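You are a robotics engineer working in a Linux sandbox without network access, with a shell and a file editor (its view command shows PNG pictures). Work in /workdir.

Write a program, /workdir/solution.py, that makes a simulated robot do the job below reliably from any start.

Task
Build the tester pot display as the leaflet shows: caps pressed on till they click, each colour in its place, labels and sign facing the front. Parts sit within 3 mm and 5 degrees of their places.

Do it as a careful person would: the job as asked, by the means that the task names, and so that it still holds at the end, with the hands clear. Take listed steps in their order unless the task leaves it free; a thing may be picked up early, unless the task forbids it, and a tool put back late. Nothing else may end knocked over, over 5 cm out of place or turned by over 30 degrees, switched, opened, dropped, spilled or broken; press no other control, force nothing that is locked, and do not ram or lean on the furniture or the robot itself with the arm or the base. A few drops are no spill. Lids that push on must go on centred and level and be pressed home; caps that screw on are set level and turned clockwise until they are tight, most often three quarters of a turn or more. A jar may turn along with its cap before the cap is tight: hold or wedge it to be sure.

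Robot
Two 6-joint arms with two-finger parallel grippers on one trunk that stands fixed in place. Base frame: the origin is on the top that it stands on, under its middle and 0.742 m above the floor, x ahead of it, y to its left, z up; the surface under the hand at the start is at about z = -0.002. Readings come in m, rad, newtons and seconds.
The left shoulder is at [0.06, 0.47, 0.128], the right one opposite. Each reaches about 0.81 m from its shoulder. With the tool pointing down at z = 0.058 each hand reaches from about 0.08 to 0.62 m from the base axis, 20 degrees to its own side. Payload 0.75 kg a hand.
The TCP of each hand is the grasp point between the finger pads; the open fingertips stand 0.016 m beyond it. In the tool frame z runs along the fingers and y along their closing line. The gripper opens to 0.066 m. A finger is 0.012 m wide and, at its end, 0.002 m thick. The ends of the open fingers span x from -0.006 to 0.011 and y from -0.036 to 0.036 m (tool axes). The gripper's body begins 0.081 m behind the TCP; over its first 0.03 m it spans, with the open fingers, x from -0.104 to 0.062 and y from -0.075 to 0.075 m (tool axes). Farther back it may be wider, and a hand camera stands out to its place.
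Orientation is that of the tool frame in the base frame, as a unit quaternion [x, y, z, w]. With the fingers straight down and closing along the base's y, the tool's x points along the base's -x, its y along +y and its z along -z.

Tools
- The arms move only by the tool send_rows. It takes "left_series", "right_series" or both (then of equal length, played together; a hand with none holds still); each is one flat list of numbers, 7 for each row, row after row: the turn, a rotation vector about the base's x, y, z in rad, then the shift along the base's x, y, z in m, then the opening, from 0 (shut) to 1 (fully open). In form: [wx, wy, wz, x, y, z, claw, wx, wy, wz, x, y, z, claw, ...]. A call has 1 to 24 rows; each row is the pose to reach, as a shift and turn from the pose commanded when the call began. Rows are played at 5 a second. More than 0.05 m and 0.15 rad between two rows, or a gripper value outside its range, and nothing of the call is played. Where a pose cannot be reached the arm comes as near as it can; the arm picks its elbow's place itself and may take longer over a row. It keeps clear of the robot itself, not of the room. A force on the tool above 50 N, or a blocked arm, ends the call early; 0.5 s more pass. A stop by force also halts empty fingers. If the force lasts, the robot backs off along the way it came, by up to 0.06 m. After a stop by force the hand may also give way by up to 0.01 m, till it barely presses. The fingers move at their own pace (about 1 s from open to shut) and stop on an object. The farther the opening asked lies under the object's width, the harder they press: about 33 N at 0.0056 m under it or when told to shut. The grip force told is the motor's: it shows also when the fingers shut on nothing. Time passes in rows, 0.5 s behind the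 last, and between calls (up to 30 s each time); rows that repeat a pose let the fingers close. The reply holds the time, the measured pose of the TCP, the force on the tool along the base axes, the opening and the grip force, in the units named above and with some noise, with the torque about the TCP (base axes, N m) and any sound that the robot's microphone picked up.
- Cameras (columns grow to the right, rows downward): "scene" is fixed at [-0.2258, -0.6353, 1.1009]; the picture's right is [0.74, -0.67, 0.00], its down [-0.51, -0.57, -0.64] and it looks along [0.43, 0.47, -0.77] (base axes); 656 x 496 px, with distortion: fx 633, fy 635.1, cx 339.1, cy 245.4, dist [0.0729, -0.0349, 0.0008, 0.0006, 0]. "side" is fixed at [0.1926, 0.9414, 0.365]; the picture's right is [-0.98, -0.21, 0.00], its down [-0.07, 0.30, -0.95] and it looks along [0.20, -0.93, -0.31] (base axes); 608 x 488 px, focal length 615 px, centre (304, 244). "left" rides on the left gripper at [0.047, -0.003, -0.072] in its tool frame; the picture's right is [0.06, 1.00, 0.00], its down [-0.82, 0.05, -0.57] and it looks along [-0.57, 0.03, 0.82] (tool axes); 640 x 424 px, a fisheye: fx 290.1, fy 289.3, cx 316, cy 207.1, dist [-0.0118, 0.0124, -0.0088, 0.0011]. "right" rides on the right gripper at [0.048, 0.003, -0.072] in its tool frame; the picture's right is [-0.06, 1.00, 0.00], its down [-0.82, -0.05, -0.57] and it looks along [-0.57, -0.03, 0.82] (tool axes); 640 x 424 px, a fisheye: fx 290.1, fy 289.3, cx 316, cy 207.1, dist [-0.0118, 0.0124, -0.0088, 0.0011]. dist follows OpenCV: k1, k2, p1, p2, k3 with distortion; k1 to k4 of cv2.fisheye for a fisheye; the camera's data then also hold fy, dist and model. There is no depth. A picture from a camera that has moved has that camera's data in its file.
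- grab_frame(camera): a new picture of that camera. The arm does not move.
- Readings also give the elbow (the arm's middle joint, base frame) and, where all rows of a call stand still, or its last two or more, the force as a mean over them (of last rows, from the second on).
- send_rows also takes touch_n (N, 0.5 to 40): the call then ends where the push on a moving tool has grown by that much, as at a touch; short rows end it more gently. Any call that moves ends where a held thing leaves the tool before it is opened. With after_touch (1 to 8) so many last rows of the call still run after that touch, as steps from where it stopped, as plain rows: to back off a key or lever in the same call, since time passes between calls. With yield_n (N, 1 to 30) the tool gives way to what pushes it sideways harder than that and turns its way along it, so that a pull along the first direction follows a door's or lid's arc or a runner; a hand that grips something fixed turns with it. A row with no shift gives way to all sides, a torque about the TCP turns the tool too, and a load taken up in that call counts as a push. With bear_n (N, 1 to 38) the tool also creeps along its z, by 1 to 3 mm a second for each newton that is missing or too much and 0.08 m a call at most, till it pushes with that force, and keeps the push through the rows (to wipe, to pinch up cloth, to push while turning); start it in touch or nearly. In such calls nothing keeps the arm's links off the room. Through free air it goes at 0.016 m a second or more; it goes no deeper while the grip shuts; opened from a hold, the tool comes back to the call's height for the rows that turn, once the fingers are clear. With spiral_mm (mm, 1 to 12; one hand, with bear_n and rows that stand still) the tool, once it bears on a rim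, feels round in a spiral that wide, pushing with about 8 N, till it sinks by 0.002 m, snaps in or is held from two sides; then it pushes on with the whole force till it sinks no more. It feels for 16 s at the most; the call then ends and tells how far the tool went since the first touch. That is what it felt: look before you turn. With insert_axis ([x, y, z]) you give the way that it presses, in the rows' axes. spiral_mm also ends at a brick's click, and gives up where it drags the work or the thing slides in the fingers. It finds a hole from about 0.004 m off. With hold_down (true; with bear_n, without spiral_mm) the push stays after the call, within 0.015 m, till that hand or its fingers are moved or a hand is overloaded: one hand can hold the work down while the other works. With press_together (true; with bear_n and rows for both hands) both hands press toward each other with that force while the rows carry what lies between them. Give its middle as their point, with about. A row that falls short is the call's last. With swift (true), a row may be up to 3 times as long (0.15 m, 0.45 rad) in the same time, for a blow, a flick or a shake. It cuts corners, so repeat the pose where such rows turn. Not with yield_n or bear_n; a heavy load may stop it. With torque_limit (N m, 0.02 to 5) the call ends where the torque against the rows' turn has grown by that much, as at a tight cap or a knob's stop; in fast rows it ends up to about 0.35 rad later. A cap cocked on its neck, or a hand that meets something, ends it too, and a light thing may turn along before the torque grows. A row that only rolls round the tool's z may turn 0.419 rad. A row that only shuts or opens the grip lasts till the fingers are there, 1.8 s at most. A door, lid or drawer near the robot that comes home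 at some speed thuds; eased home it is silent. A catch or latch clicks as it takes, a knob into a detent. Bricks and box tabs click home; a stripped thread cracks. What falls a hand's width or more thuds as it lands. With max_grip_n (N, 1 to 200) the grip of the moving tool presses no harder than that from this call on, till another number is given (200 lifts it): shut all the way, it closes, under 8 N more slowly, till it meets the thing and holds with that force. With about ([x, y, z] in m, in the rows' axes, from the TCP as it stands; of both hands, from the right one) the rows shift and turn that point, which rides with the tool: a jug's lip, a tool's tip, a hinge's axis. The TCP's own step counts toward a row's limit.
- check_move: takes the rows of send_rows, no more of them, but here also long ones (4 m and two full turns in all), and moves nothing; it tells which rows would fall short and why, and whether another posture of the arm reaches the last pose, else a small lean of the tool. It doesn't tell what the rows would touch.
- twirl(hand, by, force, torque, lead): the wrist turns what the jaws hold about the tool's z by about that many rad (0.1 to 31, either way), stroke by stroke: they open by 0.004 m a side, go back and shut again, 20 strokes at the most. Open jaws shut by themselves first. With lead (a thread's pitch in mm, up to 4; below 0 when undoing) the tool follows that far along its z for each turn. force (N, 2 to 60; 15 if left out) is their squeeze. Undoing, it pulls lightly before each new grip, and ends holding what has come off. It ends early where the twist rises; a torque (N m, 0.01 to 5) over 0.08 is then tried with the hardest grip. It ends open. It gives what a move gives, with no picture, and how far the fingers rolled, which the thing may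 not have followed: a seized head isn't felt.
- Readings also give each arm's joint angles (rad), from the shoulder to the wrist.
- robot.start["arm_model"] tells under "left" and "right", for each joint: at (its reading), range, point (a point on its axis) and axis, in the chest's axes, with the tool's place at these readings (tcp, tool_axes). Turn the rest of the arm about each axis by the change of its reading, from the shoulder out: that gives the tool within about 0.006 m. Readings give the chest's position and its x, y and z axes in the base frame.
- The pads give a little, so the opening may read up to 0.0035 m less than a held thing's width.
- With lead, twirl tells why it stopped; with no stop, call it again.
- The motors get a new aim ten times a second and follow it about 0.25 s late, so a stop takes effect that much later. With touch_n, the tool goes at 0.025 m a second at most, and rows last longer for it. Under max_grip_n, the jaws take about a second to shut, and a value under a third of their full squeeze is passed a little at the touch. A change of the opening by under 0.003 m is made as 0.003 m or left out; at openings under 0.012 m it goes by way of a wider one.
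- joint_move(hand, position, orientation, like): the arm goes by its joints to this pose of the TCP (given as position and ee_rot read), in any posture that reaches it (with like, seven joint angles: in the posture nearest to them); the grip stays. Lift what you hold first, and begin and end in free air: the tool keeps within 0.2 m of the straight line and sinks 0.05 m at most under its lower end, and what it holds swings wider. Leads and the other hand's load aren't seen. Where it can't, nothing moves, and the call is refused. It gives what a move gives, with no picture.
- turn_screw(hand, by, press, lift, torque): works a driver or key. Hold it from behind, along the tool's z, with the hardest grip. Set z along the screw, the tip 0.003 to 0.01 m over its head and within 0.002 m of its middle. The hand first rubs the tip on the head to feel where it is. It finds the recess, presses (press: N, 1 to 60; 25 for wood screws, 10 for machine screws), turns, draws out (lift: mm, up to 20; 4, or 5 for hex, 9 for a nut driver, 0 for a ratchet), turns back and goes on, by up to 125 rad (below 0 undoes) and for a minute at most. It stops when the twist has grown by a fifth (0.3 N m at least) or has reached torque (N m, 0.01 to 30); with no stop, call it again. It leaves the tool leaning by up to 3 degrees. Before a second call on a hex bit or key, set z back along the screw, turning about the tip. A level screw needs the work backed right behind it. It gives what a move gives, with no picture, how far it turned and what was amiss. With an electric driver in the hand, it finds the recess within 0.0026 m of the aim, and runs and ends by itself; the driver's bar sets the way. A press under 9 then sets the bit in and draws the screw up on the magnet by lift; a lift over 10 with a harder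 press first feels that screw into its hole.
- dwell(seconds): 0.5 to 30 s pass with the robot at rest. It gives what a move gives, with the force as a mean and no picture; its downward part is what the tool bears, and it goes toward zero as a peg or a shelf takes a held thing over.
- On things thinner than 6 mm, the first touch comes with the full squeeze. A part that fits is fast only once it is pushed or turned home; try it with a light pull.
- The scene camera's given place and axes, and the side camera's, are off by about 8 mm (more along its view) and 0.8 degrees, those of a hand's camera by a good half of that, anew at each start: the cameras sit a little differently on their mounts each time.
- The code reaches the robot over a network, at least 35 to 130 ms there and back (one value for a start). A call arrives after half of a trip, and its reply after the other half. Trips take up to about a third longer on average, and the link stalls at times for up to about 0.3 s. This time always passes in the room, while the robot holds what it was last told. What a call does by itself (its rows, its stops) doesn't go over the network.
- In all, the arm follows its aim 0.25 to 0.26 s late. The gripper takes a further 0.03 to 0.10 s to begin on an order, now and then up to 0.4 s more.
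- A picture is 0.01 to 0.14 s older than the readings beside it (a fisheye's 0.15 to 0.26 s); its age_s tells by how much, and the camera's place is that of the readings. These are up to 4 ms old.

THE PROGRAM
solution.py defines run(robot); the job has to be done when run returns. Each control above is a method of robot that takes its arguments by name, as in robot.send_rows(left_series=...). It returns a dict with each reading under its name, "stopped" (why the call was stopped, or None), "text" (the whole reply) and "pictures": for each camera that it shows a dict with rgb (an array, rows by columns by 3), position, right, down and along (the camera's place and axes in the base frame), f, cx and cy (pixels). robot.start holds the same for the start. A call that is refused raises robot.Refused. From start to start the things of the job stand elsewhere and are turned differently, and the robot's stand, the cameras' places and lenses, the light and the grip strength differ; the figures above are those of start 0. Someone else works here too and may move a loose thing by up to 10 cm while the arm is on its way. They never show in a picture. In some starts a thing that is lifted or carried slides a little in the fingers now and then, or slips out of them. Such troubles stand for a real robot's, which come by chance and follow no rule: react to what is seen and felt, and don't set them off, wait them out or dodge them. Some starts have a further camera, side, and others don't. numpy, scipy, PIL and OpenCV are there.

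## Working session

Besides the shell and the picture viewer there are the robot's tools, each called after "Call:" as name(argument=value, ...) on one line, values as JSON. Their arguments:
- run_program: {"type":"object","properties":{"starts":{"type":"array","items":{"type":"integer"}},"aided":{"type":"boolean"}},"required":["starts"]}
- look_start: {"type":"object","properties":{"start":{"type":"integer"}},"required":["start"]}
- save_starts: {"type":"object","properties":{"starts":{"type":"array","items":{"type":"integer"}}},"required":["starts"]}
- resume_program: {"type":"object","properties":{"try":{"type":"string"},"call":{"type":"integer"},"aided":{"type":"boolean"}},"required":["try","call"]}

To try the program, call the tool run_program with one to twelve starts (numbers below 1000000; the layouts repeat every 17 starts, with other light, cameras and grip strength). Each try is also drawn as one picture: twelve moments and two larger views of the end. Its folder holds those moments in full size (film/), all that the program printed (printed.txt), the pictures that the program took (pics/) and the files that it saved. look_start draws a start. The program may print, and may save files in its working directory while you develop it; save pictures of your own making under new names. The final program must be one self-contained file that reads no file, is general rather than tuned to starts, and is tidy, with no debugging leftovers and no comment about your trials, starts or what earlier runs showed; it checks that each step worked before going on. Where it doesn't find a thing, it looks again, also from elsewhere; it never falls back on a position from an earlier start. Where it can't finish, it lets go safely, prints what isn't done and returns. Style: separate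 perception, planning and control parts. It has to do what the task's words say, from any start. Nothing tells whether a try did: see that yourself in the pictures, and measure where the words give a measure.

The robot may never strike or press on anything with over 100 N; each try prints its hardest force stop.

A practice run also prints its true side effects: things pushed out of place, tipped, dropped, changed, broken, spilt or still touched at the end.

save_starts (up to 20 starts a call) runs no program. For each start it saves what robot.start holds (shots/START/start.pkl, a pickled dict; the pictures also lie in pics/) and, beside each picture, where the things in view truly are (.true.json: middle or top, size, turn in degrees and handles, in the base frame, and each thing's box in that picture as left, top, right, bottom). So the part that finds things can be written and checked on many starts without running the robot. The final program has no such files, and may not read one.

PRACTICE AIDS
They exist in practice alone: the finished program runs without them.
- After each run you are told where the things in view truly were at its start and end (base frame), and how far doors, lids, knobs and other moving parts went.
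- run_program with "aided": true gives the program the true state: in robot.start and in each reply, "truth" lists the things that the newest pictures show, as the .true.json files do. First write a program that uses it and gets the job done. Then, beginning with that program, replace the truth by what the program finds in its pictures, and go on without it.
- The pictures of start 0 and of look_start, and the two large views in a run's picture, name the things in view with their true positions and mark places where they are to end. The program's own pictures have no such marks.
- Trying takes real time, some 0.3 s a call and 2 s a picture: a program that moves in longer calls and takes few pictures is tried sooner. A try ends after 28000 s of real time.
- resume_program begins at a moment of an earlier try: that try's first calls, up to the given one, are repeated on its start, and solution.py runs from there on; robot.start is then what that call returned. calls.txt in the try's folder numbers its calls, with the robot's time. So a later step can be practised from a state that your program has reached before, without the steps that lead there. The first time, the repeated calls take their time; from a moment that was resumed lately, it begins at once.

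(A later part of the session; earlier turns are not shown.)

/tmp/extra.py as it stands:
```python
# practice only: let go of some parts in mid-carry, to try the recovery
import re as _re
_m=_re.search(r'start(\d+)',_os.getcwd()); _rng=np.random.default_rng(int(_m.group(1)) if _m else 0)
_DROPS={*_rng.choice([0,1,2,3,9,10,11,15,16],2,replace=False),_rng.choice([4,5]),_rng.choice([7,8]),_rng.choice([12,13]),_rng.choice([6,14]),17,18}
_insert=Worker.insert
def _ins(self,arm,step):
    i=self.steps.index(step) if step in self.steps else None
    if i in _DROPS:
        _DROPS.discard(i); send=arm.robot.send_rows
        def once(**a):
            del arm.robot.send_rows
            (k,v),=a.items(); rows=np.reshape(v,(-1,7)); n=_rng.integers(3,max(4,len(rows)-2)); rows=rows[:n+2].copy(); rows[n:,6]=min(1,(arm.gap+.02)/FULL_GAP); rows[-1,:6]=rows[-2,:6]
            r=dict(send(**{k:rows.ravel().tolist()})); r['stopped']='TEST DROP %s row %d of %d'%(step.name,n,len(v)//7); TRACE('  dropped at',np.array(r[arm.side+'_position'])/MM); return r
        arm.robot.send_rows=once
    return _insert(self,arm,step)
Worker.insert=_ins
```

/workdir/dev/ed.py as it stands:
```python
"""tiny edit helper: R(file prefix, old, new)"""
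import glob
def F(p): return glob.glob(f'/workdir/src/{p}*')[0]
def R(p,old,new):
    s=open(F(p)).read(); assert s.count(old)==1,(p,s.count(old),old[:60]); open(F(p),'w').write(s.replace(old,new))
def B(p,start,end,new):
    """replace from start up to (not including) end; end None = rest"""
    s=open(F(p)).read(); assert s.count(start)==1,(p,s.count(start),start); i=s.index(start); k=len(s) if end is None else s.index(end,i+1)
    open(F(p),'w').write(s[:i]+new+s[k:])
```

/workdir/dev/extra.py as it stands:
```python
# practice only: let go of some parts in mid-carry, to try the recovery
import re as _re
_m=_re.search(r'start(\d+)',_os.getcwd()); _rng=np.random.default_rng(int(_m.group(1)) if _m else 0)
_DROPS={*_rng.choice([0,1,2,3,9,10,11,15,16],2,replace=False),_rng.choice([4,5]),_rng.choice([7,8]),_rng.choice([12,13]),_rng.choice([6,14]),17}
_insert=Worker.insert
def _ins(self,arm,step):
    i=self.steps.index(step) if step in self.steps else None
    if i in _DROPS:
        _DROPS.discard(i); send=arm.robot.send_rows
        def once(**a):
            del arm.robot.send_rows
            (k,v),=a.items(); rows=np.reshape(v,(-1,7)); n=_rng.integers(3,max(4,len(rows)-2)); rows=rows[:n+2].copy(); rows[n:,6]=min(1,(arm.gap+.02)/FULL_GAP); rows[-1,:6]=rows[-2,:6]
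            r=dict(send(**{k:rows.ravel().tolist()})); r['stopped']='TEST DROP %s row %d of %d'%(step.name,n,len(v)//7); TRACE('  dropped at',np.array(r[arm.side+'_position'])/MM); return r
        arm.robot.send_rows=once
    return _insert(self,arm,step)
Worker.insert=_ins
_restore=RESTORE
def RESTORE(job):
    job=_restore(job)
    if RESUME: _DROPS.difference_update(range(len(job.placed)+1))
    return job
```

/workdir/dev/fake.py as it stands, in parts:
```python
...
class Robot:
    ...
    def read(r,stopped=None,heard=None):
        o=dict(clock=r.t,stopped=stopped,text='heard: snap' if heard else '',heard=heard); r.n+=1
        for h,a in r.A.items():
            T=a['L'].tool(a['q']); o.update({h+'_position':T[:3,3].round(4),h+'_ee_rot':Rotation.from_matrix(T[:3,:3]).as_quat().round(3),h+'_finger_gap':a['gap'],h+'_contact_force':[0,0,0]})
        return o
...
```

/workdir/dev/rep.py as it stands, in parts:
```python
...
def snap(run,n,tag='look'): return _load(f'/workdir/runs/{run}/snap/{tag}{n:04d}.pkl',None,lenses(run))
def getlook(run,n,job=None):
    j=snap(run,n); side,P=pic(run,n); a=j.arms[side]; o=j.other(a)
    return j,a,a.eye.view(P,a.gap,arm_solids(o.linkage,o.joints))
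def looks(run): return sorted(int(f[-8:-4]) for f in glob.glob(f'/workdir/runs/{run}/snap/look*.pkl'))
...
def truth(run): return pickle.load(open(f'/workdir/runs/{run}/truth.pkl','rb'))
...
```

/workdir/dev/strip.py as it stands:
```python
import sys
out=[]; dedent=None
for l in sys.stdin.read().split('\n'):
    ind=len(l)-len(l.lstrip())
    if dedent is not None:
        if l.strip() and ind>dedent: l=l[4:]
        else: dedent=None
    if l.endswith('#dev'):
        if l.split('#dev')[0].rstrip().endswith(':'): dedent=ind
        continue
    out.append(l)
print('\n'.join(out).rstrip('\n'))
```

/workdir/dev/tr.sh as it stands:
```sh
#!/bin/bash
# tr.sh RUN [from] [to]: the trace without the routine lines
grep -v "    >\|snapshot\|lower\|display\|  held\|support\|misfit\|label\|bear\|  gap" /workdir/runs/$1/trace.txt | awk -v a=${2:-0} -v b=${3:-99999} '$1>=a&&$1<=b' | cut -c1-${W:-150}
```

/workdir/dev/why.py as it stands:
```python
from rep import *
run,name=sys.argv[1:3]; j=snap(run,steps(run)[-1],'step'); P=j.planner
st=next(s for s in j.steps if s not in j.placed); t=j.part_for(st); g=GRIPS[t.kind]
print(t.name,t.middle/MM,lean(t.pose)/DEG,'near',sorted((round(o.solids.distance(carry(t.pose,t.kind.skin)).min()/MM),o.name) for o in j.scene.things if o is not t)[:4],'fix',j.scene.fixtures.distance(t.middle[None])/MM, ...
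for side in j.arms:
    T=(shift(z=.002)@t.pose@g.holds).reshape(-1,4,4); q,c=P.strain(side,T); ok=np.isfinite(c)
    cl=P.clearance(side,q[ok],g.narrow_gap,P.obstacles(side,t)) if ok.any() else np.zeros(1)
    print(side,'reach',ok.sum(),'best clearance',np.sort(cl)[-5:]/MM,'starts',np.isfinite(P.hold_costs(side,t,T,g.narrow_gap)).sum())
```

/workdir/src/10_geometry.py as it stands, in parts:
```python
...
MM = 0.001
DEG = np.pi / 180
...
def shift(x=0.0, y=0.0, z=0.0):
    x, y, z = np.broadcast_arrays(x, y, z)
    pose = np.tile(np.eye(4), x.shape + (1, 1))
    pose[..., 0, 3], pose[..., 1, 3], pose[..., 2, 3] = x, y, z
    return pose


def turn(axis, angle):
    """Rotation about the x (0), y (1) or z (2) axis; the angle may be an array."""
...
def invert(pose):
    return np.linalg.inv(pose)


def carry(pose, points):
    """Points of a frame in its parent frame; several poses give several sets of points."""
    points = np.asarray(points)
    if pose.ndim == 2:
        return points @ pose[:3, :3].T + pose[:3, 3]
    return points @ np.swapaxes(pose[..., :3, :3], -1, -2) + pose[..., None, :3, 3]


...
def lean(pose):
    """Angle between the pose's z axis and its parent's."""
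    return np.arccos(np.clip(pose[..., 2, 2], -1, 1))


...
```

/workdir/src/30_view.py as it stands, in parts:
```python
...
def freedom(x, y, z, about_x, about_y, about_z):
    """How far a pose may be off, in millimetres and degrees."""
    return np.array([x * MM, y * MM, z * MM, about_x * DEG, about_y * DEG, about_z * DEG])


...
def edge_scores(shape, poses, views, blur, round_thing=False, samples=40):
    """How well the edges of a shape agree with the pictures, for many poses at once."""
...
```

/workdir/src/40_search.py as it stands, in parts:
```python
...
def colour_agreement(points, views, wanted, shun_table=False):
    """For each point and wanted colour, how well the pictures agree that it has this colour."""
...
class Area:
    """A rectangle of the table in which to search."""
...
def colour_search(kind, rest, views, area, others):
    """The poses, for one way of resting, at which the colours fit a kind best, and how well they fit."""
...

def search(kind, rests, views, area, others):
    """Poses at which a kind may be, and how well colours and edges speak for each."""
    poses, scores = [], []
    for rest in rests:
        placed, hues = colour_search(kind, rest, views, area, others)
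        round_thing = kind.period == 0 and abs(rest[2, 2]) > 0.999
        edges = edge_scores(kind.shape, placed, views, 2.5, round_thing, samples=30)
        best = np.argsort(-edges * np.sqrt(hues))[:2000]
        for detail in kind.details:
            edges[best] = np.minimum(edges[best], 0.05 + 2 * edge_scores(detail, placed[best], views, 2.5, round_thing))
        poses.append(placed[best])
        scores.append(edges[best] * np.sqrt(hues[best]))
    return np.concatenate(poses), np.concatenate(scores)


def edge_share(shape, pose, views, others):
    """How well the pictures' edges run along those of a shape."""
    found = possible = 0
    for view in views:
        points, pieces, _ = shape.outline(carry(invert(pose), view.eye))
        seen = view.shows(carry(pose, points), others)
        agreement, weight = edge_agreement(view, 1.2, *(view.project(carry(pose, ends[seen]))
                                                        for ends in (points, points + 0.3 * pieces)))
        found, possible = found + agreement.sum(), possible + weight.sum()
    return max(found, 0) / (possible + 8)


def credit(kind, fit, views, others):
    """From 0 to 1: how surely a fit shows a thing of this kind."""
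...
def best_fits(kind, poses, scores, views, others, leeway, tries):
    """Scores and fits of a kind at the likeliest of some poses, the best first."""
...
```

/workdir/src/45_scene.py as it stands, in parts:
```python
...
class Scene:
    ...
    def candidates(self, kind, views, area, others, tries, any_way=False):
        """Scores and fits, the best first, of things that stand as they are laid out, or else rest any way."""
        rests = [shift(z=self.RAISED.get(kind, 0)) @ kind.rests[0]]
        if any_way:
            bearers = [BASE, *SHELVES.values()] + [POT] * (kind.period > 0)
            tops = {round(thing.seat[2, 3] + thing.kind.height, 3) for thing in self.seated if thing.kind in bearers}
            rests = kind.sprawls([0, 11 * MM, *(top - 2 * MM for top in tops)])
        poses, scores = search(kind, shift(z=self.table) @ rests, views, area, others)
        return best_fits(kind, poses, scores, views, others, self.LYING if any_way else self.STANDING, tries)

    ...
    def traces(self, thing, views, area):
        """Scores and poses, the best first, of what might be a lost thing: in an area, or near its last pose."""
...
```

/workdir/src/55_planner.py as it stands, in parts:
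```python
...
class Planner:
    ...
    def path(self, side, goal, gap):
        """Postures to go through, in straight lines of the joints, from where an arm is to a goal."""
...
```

View /workdir/view/a.png

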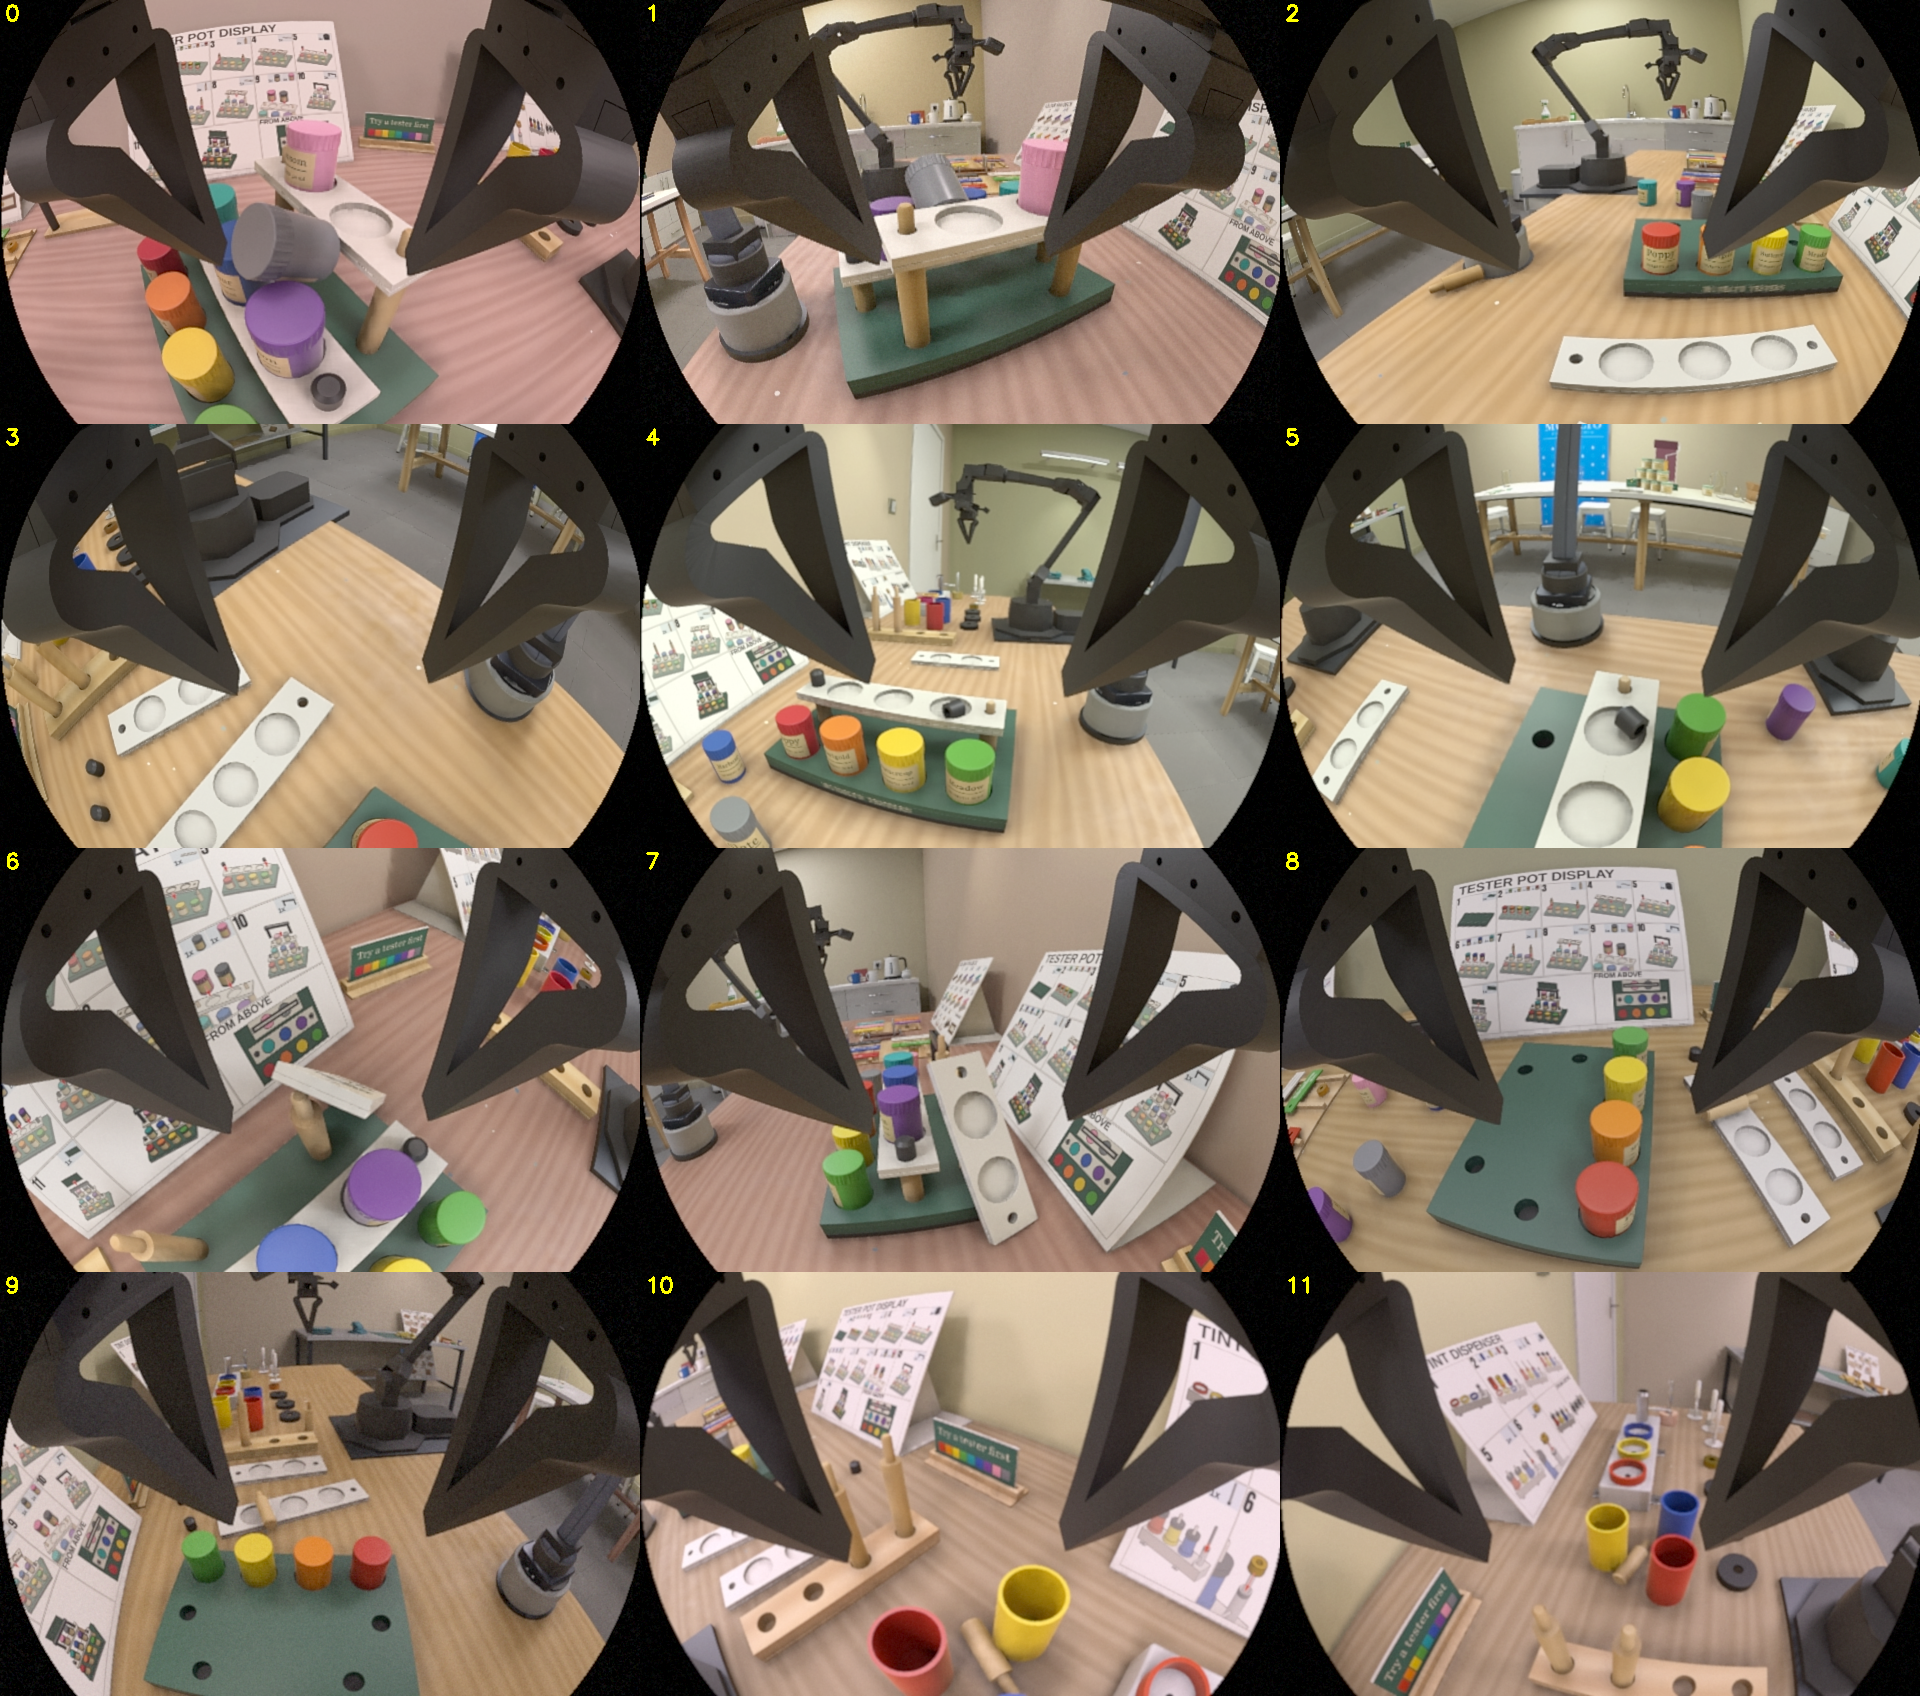

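```bash
cd /workdir/dev && W=130 ./tr.sh 039_start41 1480 | head -8; python why.py 039_start41 x; grep -n -A28 "^def edge_agreement" ../src/30_view.py; grep -A24 "^def edge_scores" ../src/30_view.py; sed -n 29,96p ../src/10_geometry.py
```

```text
1488 2340s   traces grey 0.29 [497.9 -583.5 25.7] 83 0.28 [457.8 -621.7 32.8] 95 0.25 [450.0 -631.3 24.5] 89
1502 2368s   traces grey 0.18 [543.3 660.9 137.2] 97 0.11 [563.8 554.9 23.8] 92
1502 2368s   traces grey 0.27 [493.4 -582.3 27.3] 86 0.27 [467.6 -591.9 1.6] 6 0.26 [446.1 -629.8 21.6] 85
1517 2412s   traces grey 0.29 [472.0 -593.0 -7.7] 4 0.27 [469.9 -592.3 -8.6] 1 0.26 [460.8 -568.8 36.9] 93
1532 2438s   traces grey 0.25 [207.9 684.1 8.0] 89 0.25 [227.4 685.5 8.8] 90 0.24 [261.4 688.3 9.4] 91
1548 2470s   traces grey 0.58 [237.5 67.3 38.7] 96 0.57 [190.3 46.5 32.4] 83 0.18 [200.0 43.8 137.8] 94
1548 2470s   ends grey 0.0 0.0
1548 2470s SETBACK no way was found to take the grey to its place
grey [214.    56.53  35.81] 96.45269335913535 near [(-4, 'base'), (-2, 'long shelf'), (2, 'blue'), (7, 'purple')] fix [163.34] clutter [412.51]
left reach 314 best clearance [-12.93 -10.25 -10.12  -9.29  -8.01] starts 0
right reach 319 best clearance [-13.86 -13.44 -12.93 -10.12  -9.29] starts 0
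222:def edge_agreement(view, blur, start, end):
223-    """How well the picture's edges run along short pieces between pixels, and how much each piece counts."""
224-    dx, dy = np.moveaxis(end - start, -1, 0)
225-    square = dx * dx + dy * dy + 1e-9
226-    value = (sample(edge_field(view, blur), start) - np.float32(128)) / 100
227-    weight = np.minimum(np.sqrt(square), 1.5) * (sample(view.clear, start) > 254)
228-    return weight * (value[..., 0] * (dy * dy - dx * dx) - 2 * value[..., 1] * dx * dy) / square, weight
229-
230-
231-def edge_scores(shape, poses, views, blur, round_thing=False, samples=40):
232-    """How well the edges of a shape agree with the pictures, for many poses at once."""
233-    found, possible = np.zeros(len(poses)), np.zeros(len(poses))
234-    spread = np.r_[shape.edges[:, 0], shape.flanks[:, :3]]
235-    middle = spread.mean(0)
236-    centres, sight = carry(poses, middle[None])[:, 0], 0.5 + np.ptp(spread)
237-    for view in views:
238-        pixels = view.project(centres)
239-        index = np.flatnonzero((np.abs(pixels - view.lens.centre) < view.lens.centre + 30).all(1)
240-                               & (np.linalg.norm(centres - view.eye, axis=1) < sight))
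241-        if not len(index):
242-            continue
243-        placed = poses[index]
244-        eyes = np.einsum("nij,ni->nj", placed[:, :3, :3], view.eye - centres[index])
245-        if round_thing:
246-            placed = placed @ turn(2, np.arctan2(eyes[:, 1], eyes[:, 0]))
247-            eyes = np.c_[np.hypot(eyes[:, 0], eyes[:, 1]), 0 * index, eyes[:, 2]]
248-        groups = np.round(unit(eyes) * 3.5) @ [1, 16, 256]
249-        placed = (invert(view.pose) @ placed).astype(np.float32)
250-        for group in np.unique(groups):
def edge_scores(shape, poses, views, blur, round_thing=False, samples=40):
    """How well the edges of a shape agree with the pictures, for many poses at once."""
    found, possible = np.zeros(len(poses)), np.zeros(len(poses))
    spread = np.r_[shape.edges[:, 0], shape.flanks[:, :3]]
    middle = spread.mean(0)
    centres, sight = carry(poses, middle[None])[:, 0], 0.5 + np.ptp(spread)
    for view in views:
        pixels = view.project(centres)
        index = np.flatnonzero((np.abs(pixels - view.lens.centre) < view.lens.centre + 30).all(1)
                               & (np.linalg.norm(centres - view.eye, axis=1) < sight))
        if not len(index):
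            continue
        placed = poses[index]
        eyes = np.einsum("nij,ni->nj", placed[:, :3, :3], view.eye - centres[index])
        if round_thing:
            placed = placed @ turn(2, np.arctan2(eyes[:, 1], eyes[:, 0]))
            eyes = np.c_[np.hypot(eyes[:, 0], eyes[:, 1]), 0 * index, eyes[:, 2]]
        groups = np.round(unit(eyes) * 3.5) @ [1, 16, 256]
        placed = (invert(view.pose) @ placed).astype(np.float32)
        for group in np.unique(groups):
            members = np.flatnonzero(groups == group)
            points, pieces, _ = shape.outline(middle + np.median(eyes[members], 0))
            pick = np.unique(np.linspace(0, len(points) - 1, samples).astype(int))[:len(points)]
            ends = np.r_[points[pick], points[pick] + 0.3 * pieces[pick]].astype(np.float32)
            for chunk in np.array_split(members, len(members) // 3000 + 1):
def shift(x=0.0, y=0.0, z=0.0):
    x, y, z = np.broadcast_arrays(x, y, z)
    pose = np.tile(np.eye(4), x.shape + (1, 1))
    pose[..., 0, 3], pose[..., 1, 3], pose[..., 2, 3] = x, y, z
    return pose


def turn(axis, angle):
    """Rotation about the x (0), y (1) or z (2) axis; the angle may be an array."""
    angle = np.asarray(angle, float)
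    i, j = (axis + 1) % 3, (axis + 2) % 3
    pose = np.tile(np.eye(4), angle.shape + (1, 1))
    pose[..., i, i] = pose[..., j, j] = np.cos(angle)
    pose[..., j, i] = np.sin(angle)
    pose[..., i, j] = -pose[..., j, i]
    return pose


def make_pose(rotation, position):
    pose = np.eye(4)
    pose[:3, :3], pose[:3, 3] = rotation, position
    return pose


def from_twist(twist):
    """Pose from a shift and a rotation vector."""
    return make_pose(cv2.Rodrigues(np.asarray(twist[3:], float))[0], twist[:3])


def to_twist(pose):
    return np.r_[pose[:3, 3], Rotation.from_matrix(pose[:3, :3]).as_rotvec()]


def invert(pose):
    return np.linalg.inv(pose)


def carry(pose, points):
    """Points of a frame in its parent frame; several poses give several sets of points."""
    points = np.asarray(points)
    if pose.ndim == 2:
        return points @ pose[:3, :3].T + pose[:3, 3]
    return points @ np.swapaxes(pose[..., :3, :3], -1, -2) + pose[..., None, :3, 3]


def unit(vectors):
    return vectors / (np.linalg.norm(vectors, axis=-1, keepdims=True) + 1e-12)


def wrap(angle, period=2 * np.pi):
    return (angle + period / 2) % period - period / 2


def heading(pose):
    return np.arctan2(pose[..., 1, 0], pose[..., 0, 0])


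def lean(pose):
    """Angle between the pose's z axis and its parent's."""
    return np.arccos(np.clip(pose[..., 2, 2], -1, 1))


def blend(start, end, count):
    """Poses along the straight way from start (left out) to end."""
    step = to_twist(invert(start) @ end)
    return np.array([start @ from_twist(step * share) for share in np.arange(1, count + 1) / count])
```

```bash
cd /workdir/dev && cp -r ../src /tmp/src_before_cem && cat > e_.py <<'EOF'
from ed import *
B('40','def search(kind','def edge_share','''def likeliest(kind, poses, hues, views, count, round_thing=False):
    """Those of some poses for which colours and edges speak most, and their scores."""
    edges = edge_scores(kind.shape, poses, views, 2.5, round_thing, samples=30)
    best = np.argsort(-edges * np.sqrt(hues))[:count]
    for detail in kind.details:
        edges[best] = np.minimum(edges[best], 0.05 + 2 * edge_scores(detail, poses[best], views, 2.5, round_thing))
    return poses[best], edges[best] * np.sqrt(hues[best])


def search(kind, rests, views, area, others):
    """Poses at which a kind may be in some ways of resting, and their scores."""
    found = [likeliest(kind, *colour_search(kind, rest, views, area, others), views, 2000,
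                       kind.period == 0 and abs(rest[2, 2]) > 0.999) for rest in rests]
    return [np.concatenate(column) for column in zip(*found)]


def search_askew(kind, poses, scores, views):
    """A thing that fell may rest at any slant: try poses all round the best ones of each spot, ever closer."""
    random, middle = np.random.default_rng(0), shift(*kind.middle)
    for spread in (1, 0.7, 0.4, 0.2) if len(poses) else ():
        order = np.argsort(-scores)
        spots = np.floor((poses[order] @ middle)[:, :3, 3] / (15 * MM))
        best = order[np.sort(np.unique(spots, axis=0, return_index=True)[1])[:int(60 * spread)]]
        x, y, z, *angles = (random.normal(size=(8000, 6)) * spread * freedom(7, 7, 7, 18, 18, 18)).T
        trials = (shift(x, y, z) @ poses[random.choice(best, len(x))] @ middle
                  @ turn(0, angles[0]) @ turn(1, angles[1]) @ turn(2, angles[2]) @ invert(middle))
        hues = colour_agreement(carry(trials, kind.probes).reshape(-1, 3), views, kind.colours, not kind.stands_out)
        more = likeliest(kind, trials, 0.6 * hues.max(1).reshape(len(trials), -1).mean(1), views, 1000)
        poses, scores = np.r_[poses, more[0]], np.r_[scores, more[1]]
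    return poses, scores


''')
R('45','''        return best_fits(kind, poses, scores, views, others, self.LYING if any_way''','''        if any_way:
            poses, scores = search_askew(kind, poses, scores, views)
        return best_fits(kind, poses, scores, views, others, self.LYING if any_way''')
EOF
python e_.py; cat > dr1.py <<'EOF'
"""first three looks after each drop: does the search find the thing?"""
from rep import *
import time
G=credit.__globals__; new=G['search_askew']
runs=[os.path.basename(r) for p in sys.argv[1:] for r in sorted(glob.glob('/workdir/runs/'+p+'*'))]
for run in runs:
    lines=open(f'../runs/{run}/trace.txt').read().split('\n'); T=dict(truth(run)[1])
    for i,l in enumerate(lines):
        if 'dropped at' not in l: continue
        n0=int(l.split()[0]); L=[n for n in looks(run) if n>n0][:3]; j=snap(run,L[-1])
        if not j.scene.lost: continue
        t=j.scene.lost[0]; V=[getlook(run,n)[2] for n in L]; out=[]
        for f in (lambda k,p,s,v:(p,s)),new:
            G['search_askew']=f; t0=time.time(); tr=j.scene.traces(t,V,Area(*t.middle[:2],.2))
            m=[carry(p,t.kind.middle) for _,p in tr]; k=[i for i in range(len(m)) if np.linalg.norm(m[i]-m[0])>.025]
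            out.append('%.2f %s %3.0f next %.2f %2.0fs'%(tr[0][0],np.round(m[0]/MM).astype(int),lean(tr[0][1])/DEG,tr[k[0]][0] if k else 0,time.time()-t0) if tr else '-')
        print(run[4:],t.name.ljust(11),' | '.join(o.ljust(42) for o in out),flush=True)
EOF
(OMP_NUM_THREADS=1 python dr1.py 039_start4[0-2] > /tmp/a.txt 2>&1 &  OMP_NUM_THREADS=1 python dr1.py 039_start4[3-7] > /tmp/b.txt 2>&1; wait); cat /tmp/a.txt /tmp/b.txt
```

```text
start40 short post  0.49 [ 406 -176    4]  89 next 0.26  6s    | 0.49 [ 406 -176    4]  89 next 0.26  8s   
start40 long shelf  0.68 [205  45   0]   0 next 0.48  5s       | 0.68 [205  45   0]   0 next 0.48  6s      
start40 cap         0.50 [480 -57   4]  90 next 0.16  1s       | 0.34 [483 -57   3] 115 next 0.13  2s      
start40 teal        0.79 [194 349  21]   0 next 0.16  1s       | 0.79 [194 349  21]   0 next 0.25  2s      
start40 purple      0.25 [340 -50  90]  94 next 0.25  1s       | 0.46 [322 -23  81] 116 next 0.26  2s      
start40 long post   0.58 [ 457 -159   61]   0 next 0.23  8s    | 0.58 [ 457 -159   61]   0 next 0.20  9s   
start40 arch        0.28 [469 176  26]  83 next 0.25  6s       | 0.58 [468 172  20]  65 next 0.28  8s      
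start41 short post  0.56 [ 102 -150    1]  90 next 0.22  6s    | 0.30 [ 115 -162   14]  67 next 0.22  8s   
start41 long shelf  0.69 [ 350 -127   -4]   0 next 0.48  5s    | 0.69 [ 350 -127   -4]   0 next 0.48  5s   
start41 cap         0.61 [234 -13  27]   1 next 0.31  1s       | 0.61 [234 -13  27]   1 next 0.49  2s      
start41 blue        0.78 [374 231  16]   1 next 0.19  1s       | 0.78 [374 231  16]   1 next 0.19  2s      
start41 long post   0.24 [ 449 -132   21]  65 next 0.19  7s    | 0.19 [ 390 -293   62]   1 next 0.15  9s   
start41 grey        0.15 [ 64 -27  41]   6 next 0.00  2s       | -                                         
start42 red         0.81 [337 121  51]   0 next 0.21  1s       | 0.81 [337 121  51]   0 next 0.21  2s      
start42 short post  0.27 [  9 -76  20] 127 next 0.19  7s       | 0.19 [ 382 -114   34]  86 next 0.17  7s   
start43 short post  0.48 [476 -32   6]  88 next 0.26  6s       | 0.48 [476 -32   6]  88 next 0.26  7s      
start43 long shelf  0.71 [ 319 -175    1] 180 next 0.52  5s    | 0.71 [ 319 -175    1] 180 next 0.52  6s   
start43 cap         0.42 [393 -56   7]  68 next 0.31  1s       | 0.34 [395 -58   7] 154 next 0.30  2s      
start43 teal        0.36 [324  56  88]  89 next 0.20  1s       | 0.68 [325  61  81]  72 next 0.19  2s      
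start43 blue        0.69 [457 102  21]   0 next 0.00  1s       | 0.69 [457 102  21]   0 next 0.29  2s      
start43 long post   0.25 [ 223 -245   21]  70 next 0.20  7s    | 0.38 [ 222 -244    6]  90 next 0.20  9s   
start43 arch        0.56 [500  99   5]  91 next 0.27  6s       | 0.56 [500  99   5]  91 next 0.27  8s      
start44 orange      0.76 [332 126  37]   0 next 0.14  1s       | 0.76 [332 126  37]   0 next 0.14  2s      
start44 short post  0.40 [389 -71   3] 100 next 0.27  6s       | 0.40 [389 -71   3] 100 next 0.27  8s      
start44 long shelf  0.66 [ 296 -135   -5]   0 next 0.49  4s    | 0.66 [ 296 -135   -5]   0 next 0.49  5s   
start44 cap         0.25 [218  18  23]   1 next 0.23  1s       | 0.43 [392  48  80]   5 next 0.29  2s      
start45 short post  0.59 [ 487 -302    0]  87 next 0.32  6s    | 0.59 [ 487 -302    0]  87 next 0.32  7s   
start45 cap         0.55 [ 549 -255    2]   2 next 0.28  1s    | 0.55 [ 549 -255    2]   2 next 0.27  2s   
start45 blue        0.70 [356  71  15]   0 next 0.20  1s       | 0.70 [356  71  15]   0 next 0.24  2s      
start45 long post   0.31 [ 498 -318   14] 109 next 0.19  8s    | 0.31 [ 498 -318   14] 109 next 0.19  9s   
start45 short shelf 0.08 [547 -67  -2]   1 next 0.08  4s       | 0.08 [547 -67  -2]   1 next 0.00  5s      
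start46 short post  0.27 [ 480 -178   32]  92 next 0.22  6s    | 0.27 [ 480 -178   32]  92 next 0.24  8s   
start47 red         0.77 [304 255  18]   0 next 0.36  1s       | 0.77 [304 255  18]   0 next 0.37  2s      
start47 short post  0.52 [ 369 -583    4]  92 next 0.12  6s    | 0.52 [ 369 -583    4]  92 next 0.12  9s   
```

```bash
cd /workdir && ls && ls dev src && wc -l src/*.py && cat build.sh
```

```text
__pycache__
backup
build.sh
data
dev
pics
runs
shots
solution.py
src
start0
view
dev:
__pycache__
body.py
cal1.py
cal2.py
cal3.py
cam.py
col1.py
col2.py
cov.py
crop.py
det1.py
det2.py
det3.py
dim1.py
dim2.py
dim3.py
dim4.py
dim5.py
dim6.py
dim7.py
dr1.py
e_.py
ed.py
extra.py
extra_drop.py
fake.py
fing.py
fing2.py
fing3.py
fing4.py
fit0.py
fit1.py
fit2.py
fit3.py
ft.sh
hooks.py
jm1.py
jm2.py
jm3.py
kin.py
kp.py
lab.py
lab2.py
lastv.py
lay.py
lb.py
lb2.py
lb3.py
lb4.py
lb5.py
list.py
load.py
mont.py
plan1.py
pt.py
rep.py
s12.py
servo_exp.py
sg.py
sg2.py
st1.py
st2.py
stats.py
stiff.py
strip.py
sv.py
t1.py
t10.py
t11.py
t12.py
t13.py
t14.py
t15.py
t2.py
t3.py
t4.py
t5.py
t6.py
t7.py
t8.py
t9.py
tile.py
tr.sh
v1.py
v2.py
why.py

src:
10_geometry.py
20_solids.py
25_kit.py
27_kinds.py
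30_view.py
40_search.py
42_calibration.py
45_scene.py
48_leaflet.py
50_grips.py
55_planner.py
60_arm.py
70_worker.py
80_job.py
   152 src/10_geometry.py
   178 src/20_solids.py
   185 src/25_kit.py
    86 src/27_kinds.py
   270 src/30_view.py
   167 src/40_search.py
   182 src/42_calibration.py
   399 src/45_scene.py
    74 src/48_leaflet.py
    83 src/50_grips.py
   332 src/55_planner.py
   204 src/60_arm.py
   226 src/70_worker.py
   310 src/80_job.py
  2848 total
#!/bin/bash
# build.sh clean | build.sh dev [run_dir call]
cd /workdir
if [ "$1" = clean ]; then cat src/*.py | python dev/strip.py > solution.py
else
  R=None; [ -n "$2" ] && R="('$2',$3)"
  (echo "import os; os.environ['OMP_NUM_THREADS']=os.environ['OPENBLAS_NUM_THREADS']='1'"; cat src/*.py; echo; echo "RESUME=$R"; echo "cv2.setNumThreads(1)"; cat dev/hooks.py; [ -f dev/extra.py ] && cat dev/extra.py) > solution.py
fi
python -m py_compile solution.py && wc -l solution.py
```

```bash
cd /workdir && diff -ru /tmp/src_before_cem src
```

```text
diff -ru /tmp/src_before_cem/40_search.py src/40_search.py
--- /tmp/src_before_cem/40_search.py	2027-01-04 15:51:58.515356205 +0000
+++ src/40_search.py	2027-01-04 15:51:58.581590342 +0000
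@@ -92,19 +92,36 @@
     return shift(*carry(pose, kind.middle))
 
 
+def likeliest(kind, poses, hues, views, count, round_thing=False):
+    """Those of some poses for which colours and edges speak most, and their scores."""
+    edges = edge_scores(kind.shape, poses, views, 2.5, round_thing, samples=30)
+    best = np.argsort(-edges * np.sqrt(hues))[:count]
+    for detail in kind.details:
+        edges[best] = np.minimum(edges[best], 0.05 + 2 * edge_scores(detail, poses[best], views, 2.5, round_thing))
+    return poses[best], edges[best] * np.sqrt(hues[best])
+
+
 def search(kind, rests, views, area, others):
-    """Poses at which a kind may be, and how well colours and edges speak for each."""
-    poses, scores = [], []
-    for rest in rests:
-        placed, hues = colour_search(kind, rest, views, area, others)
-        round_thing = kind.period == 0 and abs(rest[2, 2]) > 0.999
-        edges = edge_scores(kind.shape, placed, views, 2.5, round_thing, samples=30)
-        best = np.argsort(-edges * np.sqrt(hues))[:2000]
-        for detail in kind.details:
-            edges[best] = np.minimum(edges[best], 0.05 + 2 * edge_scores(detail, placed[best], views, 2.5, round_thing))
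-        poses.append(placed[best])
-        scores.append(edges[best] * np.sqrt(hues[best]))
-    return np.concatenate(poses), np.concatenate(scores)
+    """Poses at which a kind may be in some ways of resting, and their scores."""
+    found = [likeliest(kind, *colour_search(kind, rest, views, area, others), views, 2000,
+                       kind.period == 0 and abs(rest[2, 2]) > 0.999) for rest in rests]
+    return [np.concatenate(column) for column in zip(*found)]
+
+
+def search_askew(kind, poses, scores, views):
+    """A thing that fell may rest at any slant: try poses all round the best ones of each spot, ever closer."""
+    random, middle = np.random.default_rng(0), shift(*kind.middle)
+    for spread in (1, 0.7, 0.4, 0.2) if len(poses) else ():
+        order = np.argsort(-scores)
+        spots = np.floor((poses[order] @ middle)[:, :3, 3] / (15 * MM))
+        best = order[np.sort(np.unique(spots, axis=0, return_index=True)[1])[:int(60 * spread)]]
+        x, y, z, *angles = (random.normal(size=(8000, 6)) * spread * freedom(7, 7, 7, 18, 18, 18)).T
+        trials = (shift(x, y, z) @ poses[random.choice(best, len(x))] @ middle
+                  @ turn(0, angles[0]) @ turn(1, angles[1]) @ turn(2, angles[2]) @ invert(middle))
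+        hues = colour_agreement(carry(trials, kind.probes).reshape(-1, 3), views, kind.colours, not kind.stands_out)
+        more = likeliest(kind, trials, 0.6 * hues.max(1).reshape(len(trials), -1).mean(1), views, 1000)
+        poses, scores = np.r_[poses, more[0]], np.r_[scores, more[1]]
+    return poses, scores
 
 
 def edge_share(shape, pose, views, others):
diff -ru /tmp/src_before_cem/45_scene.py src/45_scene.py
--- /tmp/src_before_cem/45_scene.py	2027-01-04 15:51:58.515470375 +0000
+++ src/45_scene.py	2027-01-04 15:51:58.583465843 +0000
@@ -164,6 +164,8 @@
             tops = {round(thing.seat[2, 3] + thing.kind.height, 3) for thing in self.seated if thing.kind in bearers}
             rests = kind.sprawls([0, 11 * MM, *(top - 2 * MM for top in tops)])
         poses, scores = search(kind, shift(z=self.table) @ rests, views, area, others)
+        if any_way:
+            poses, scores = search_askew(kind, poses, scores, views)
         return best_fits(kind, poses, scores, views, others, self.LYING if any_way else self.STANDING, tries)
 
     def find(self, kind, count, views):
```

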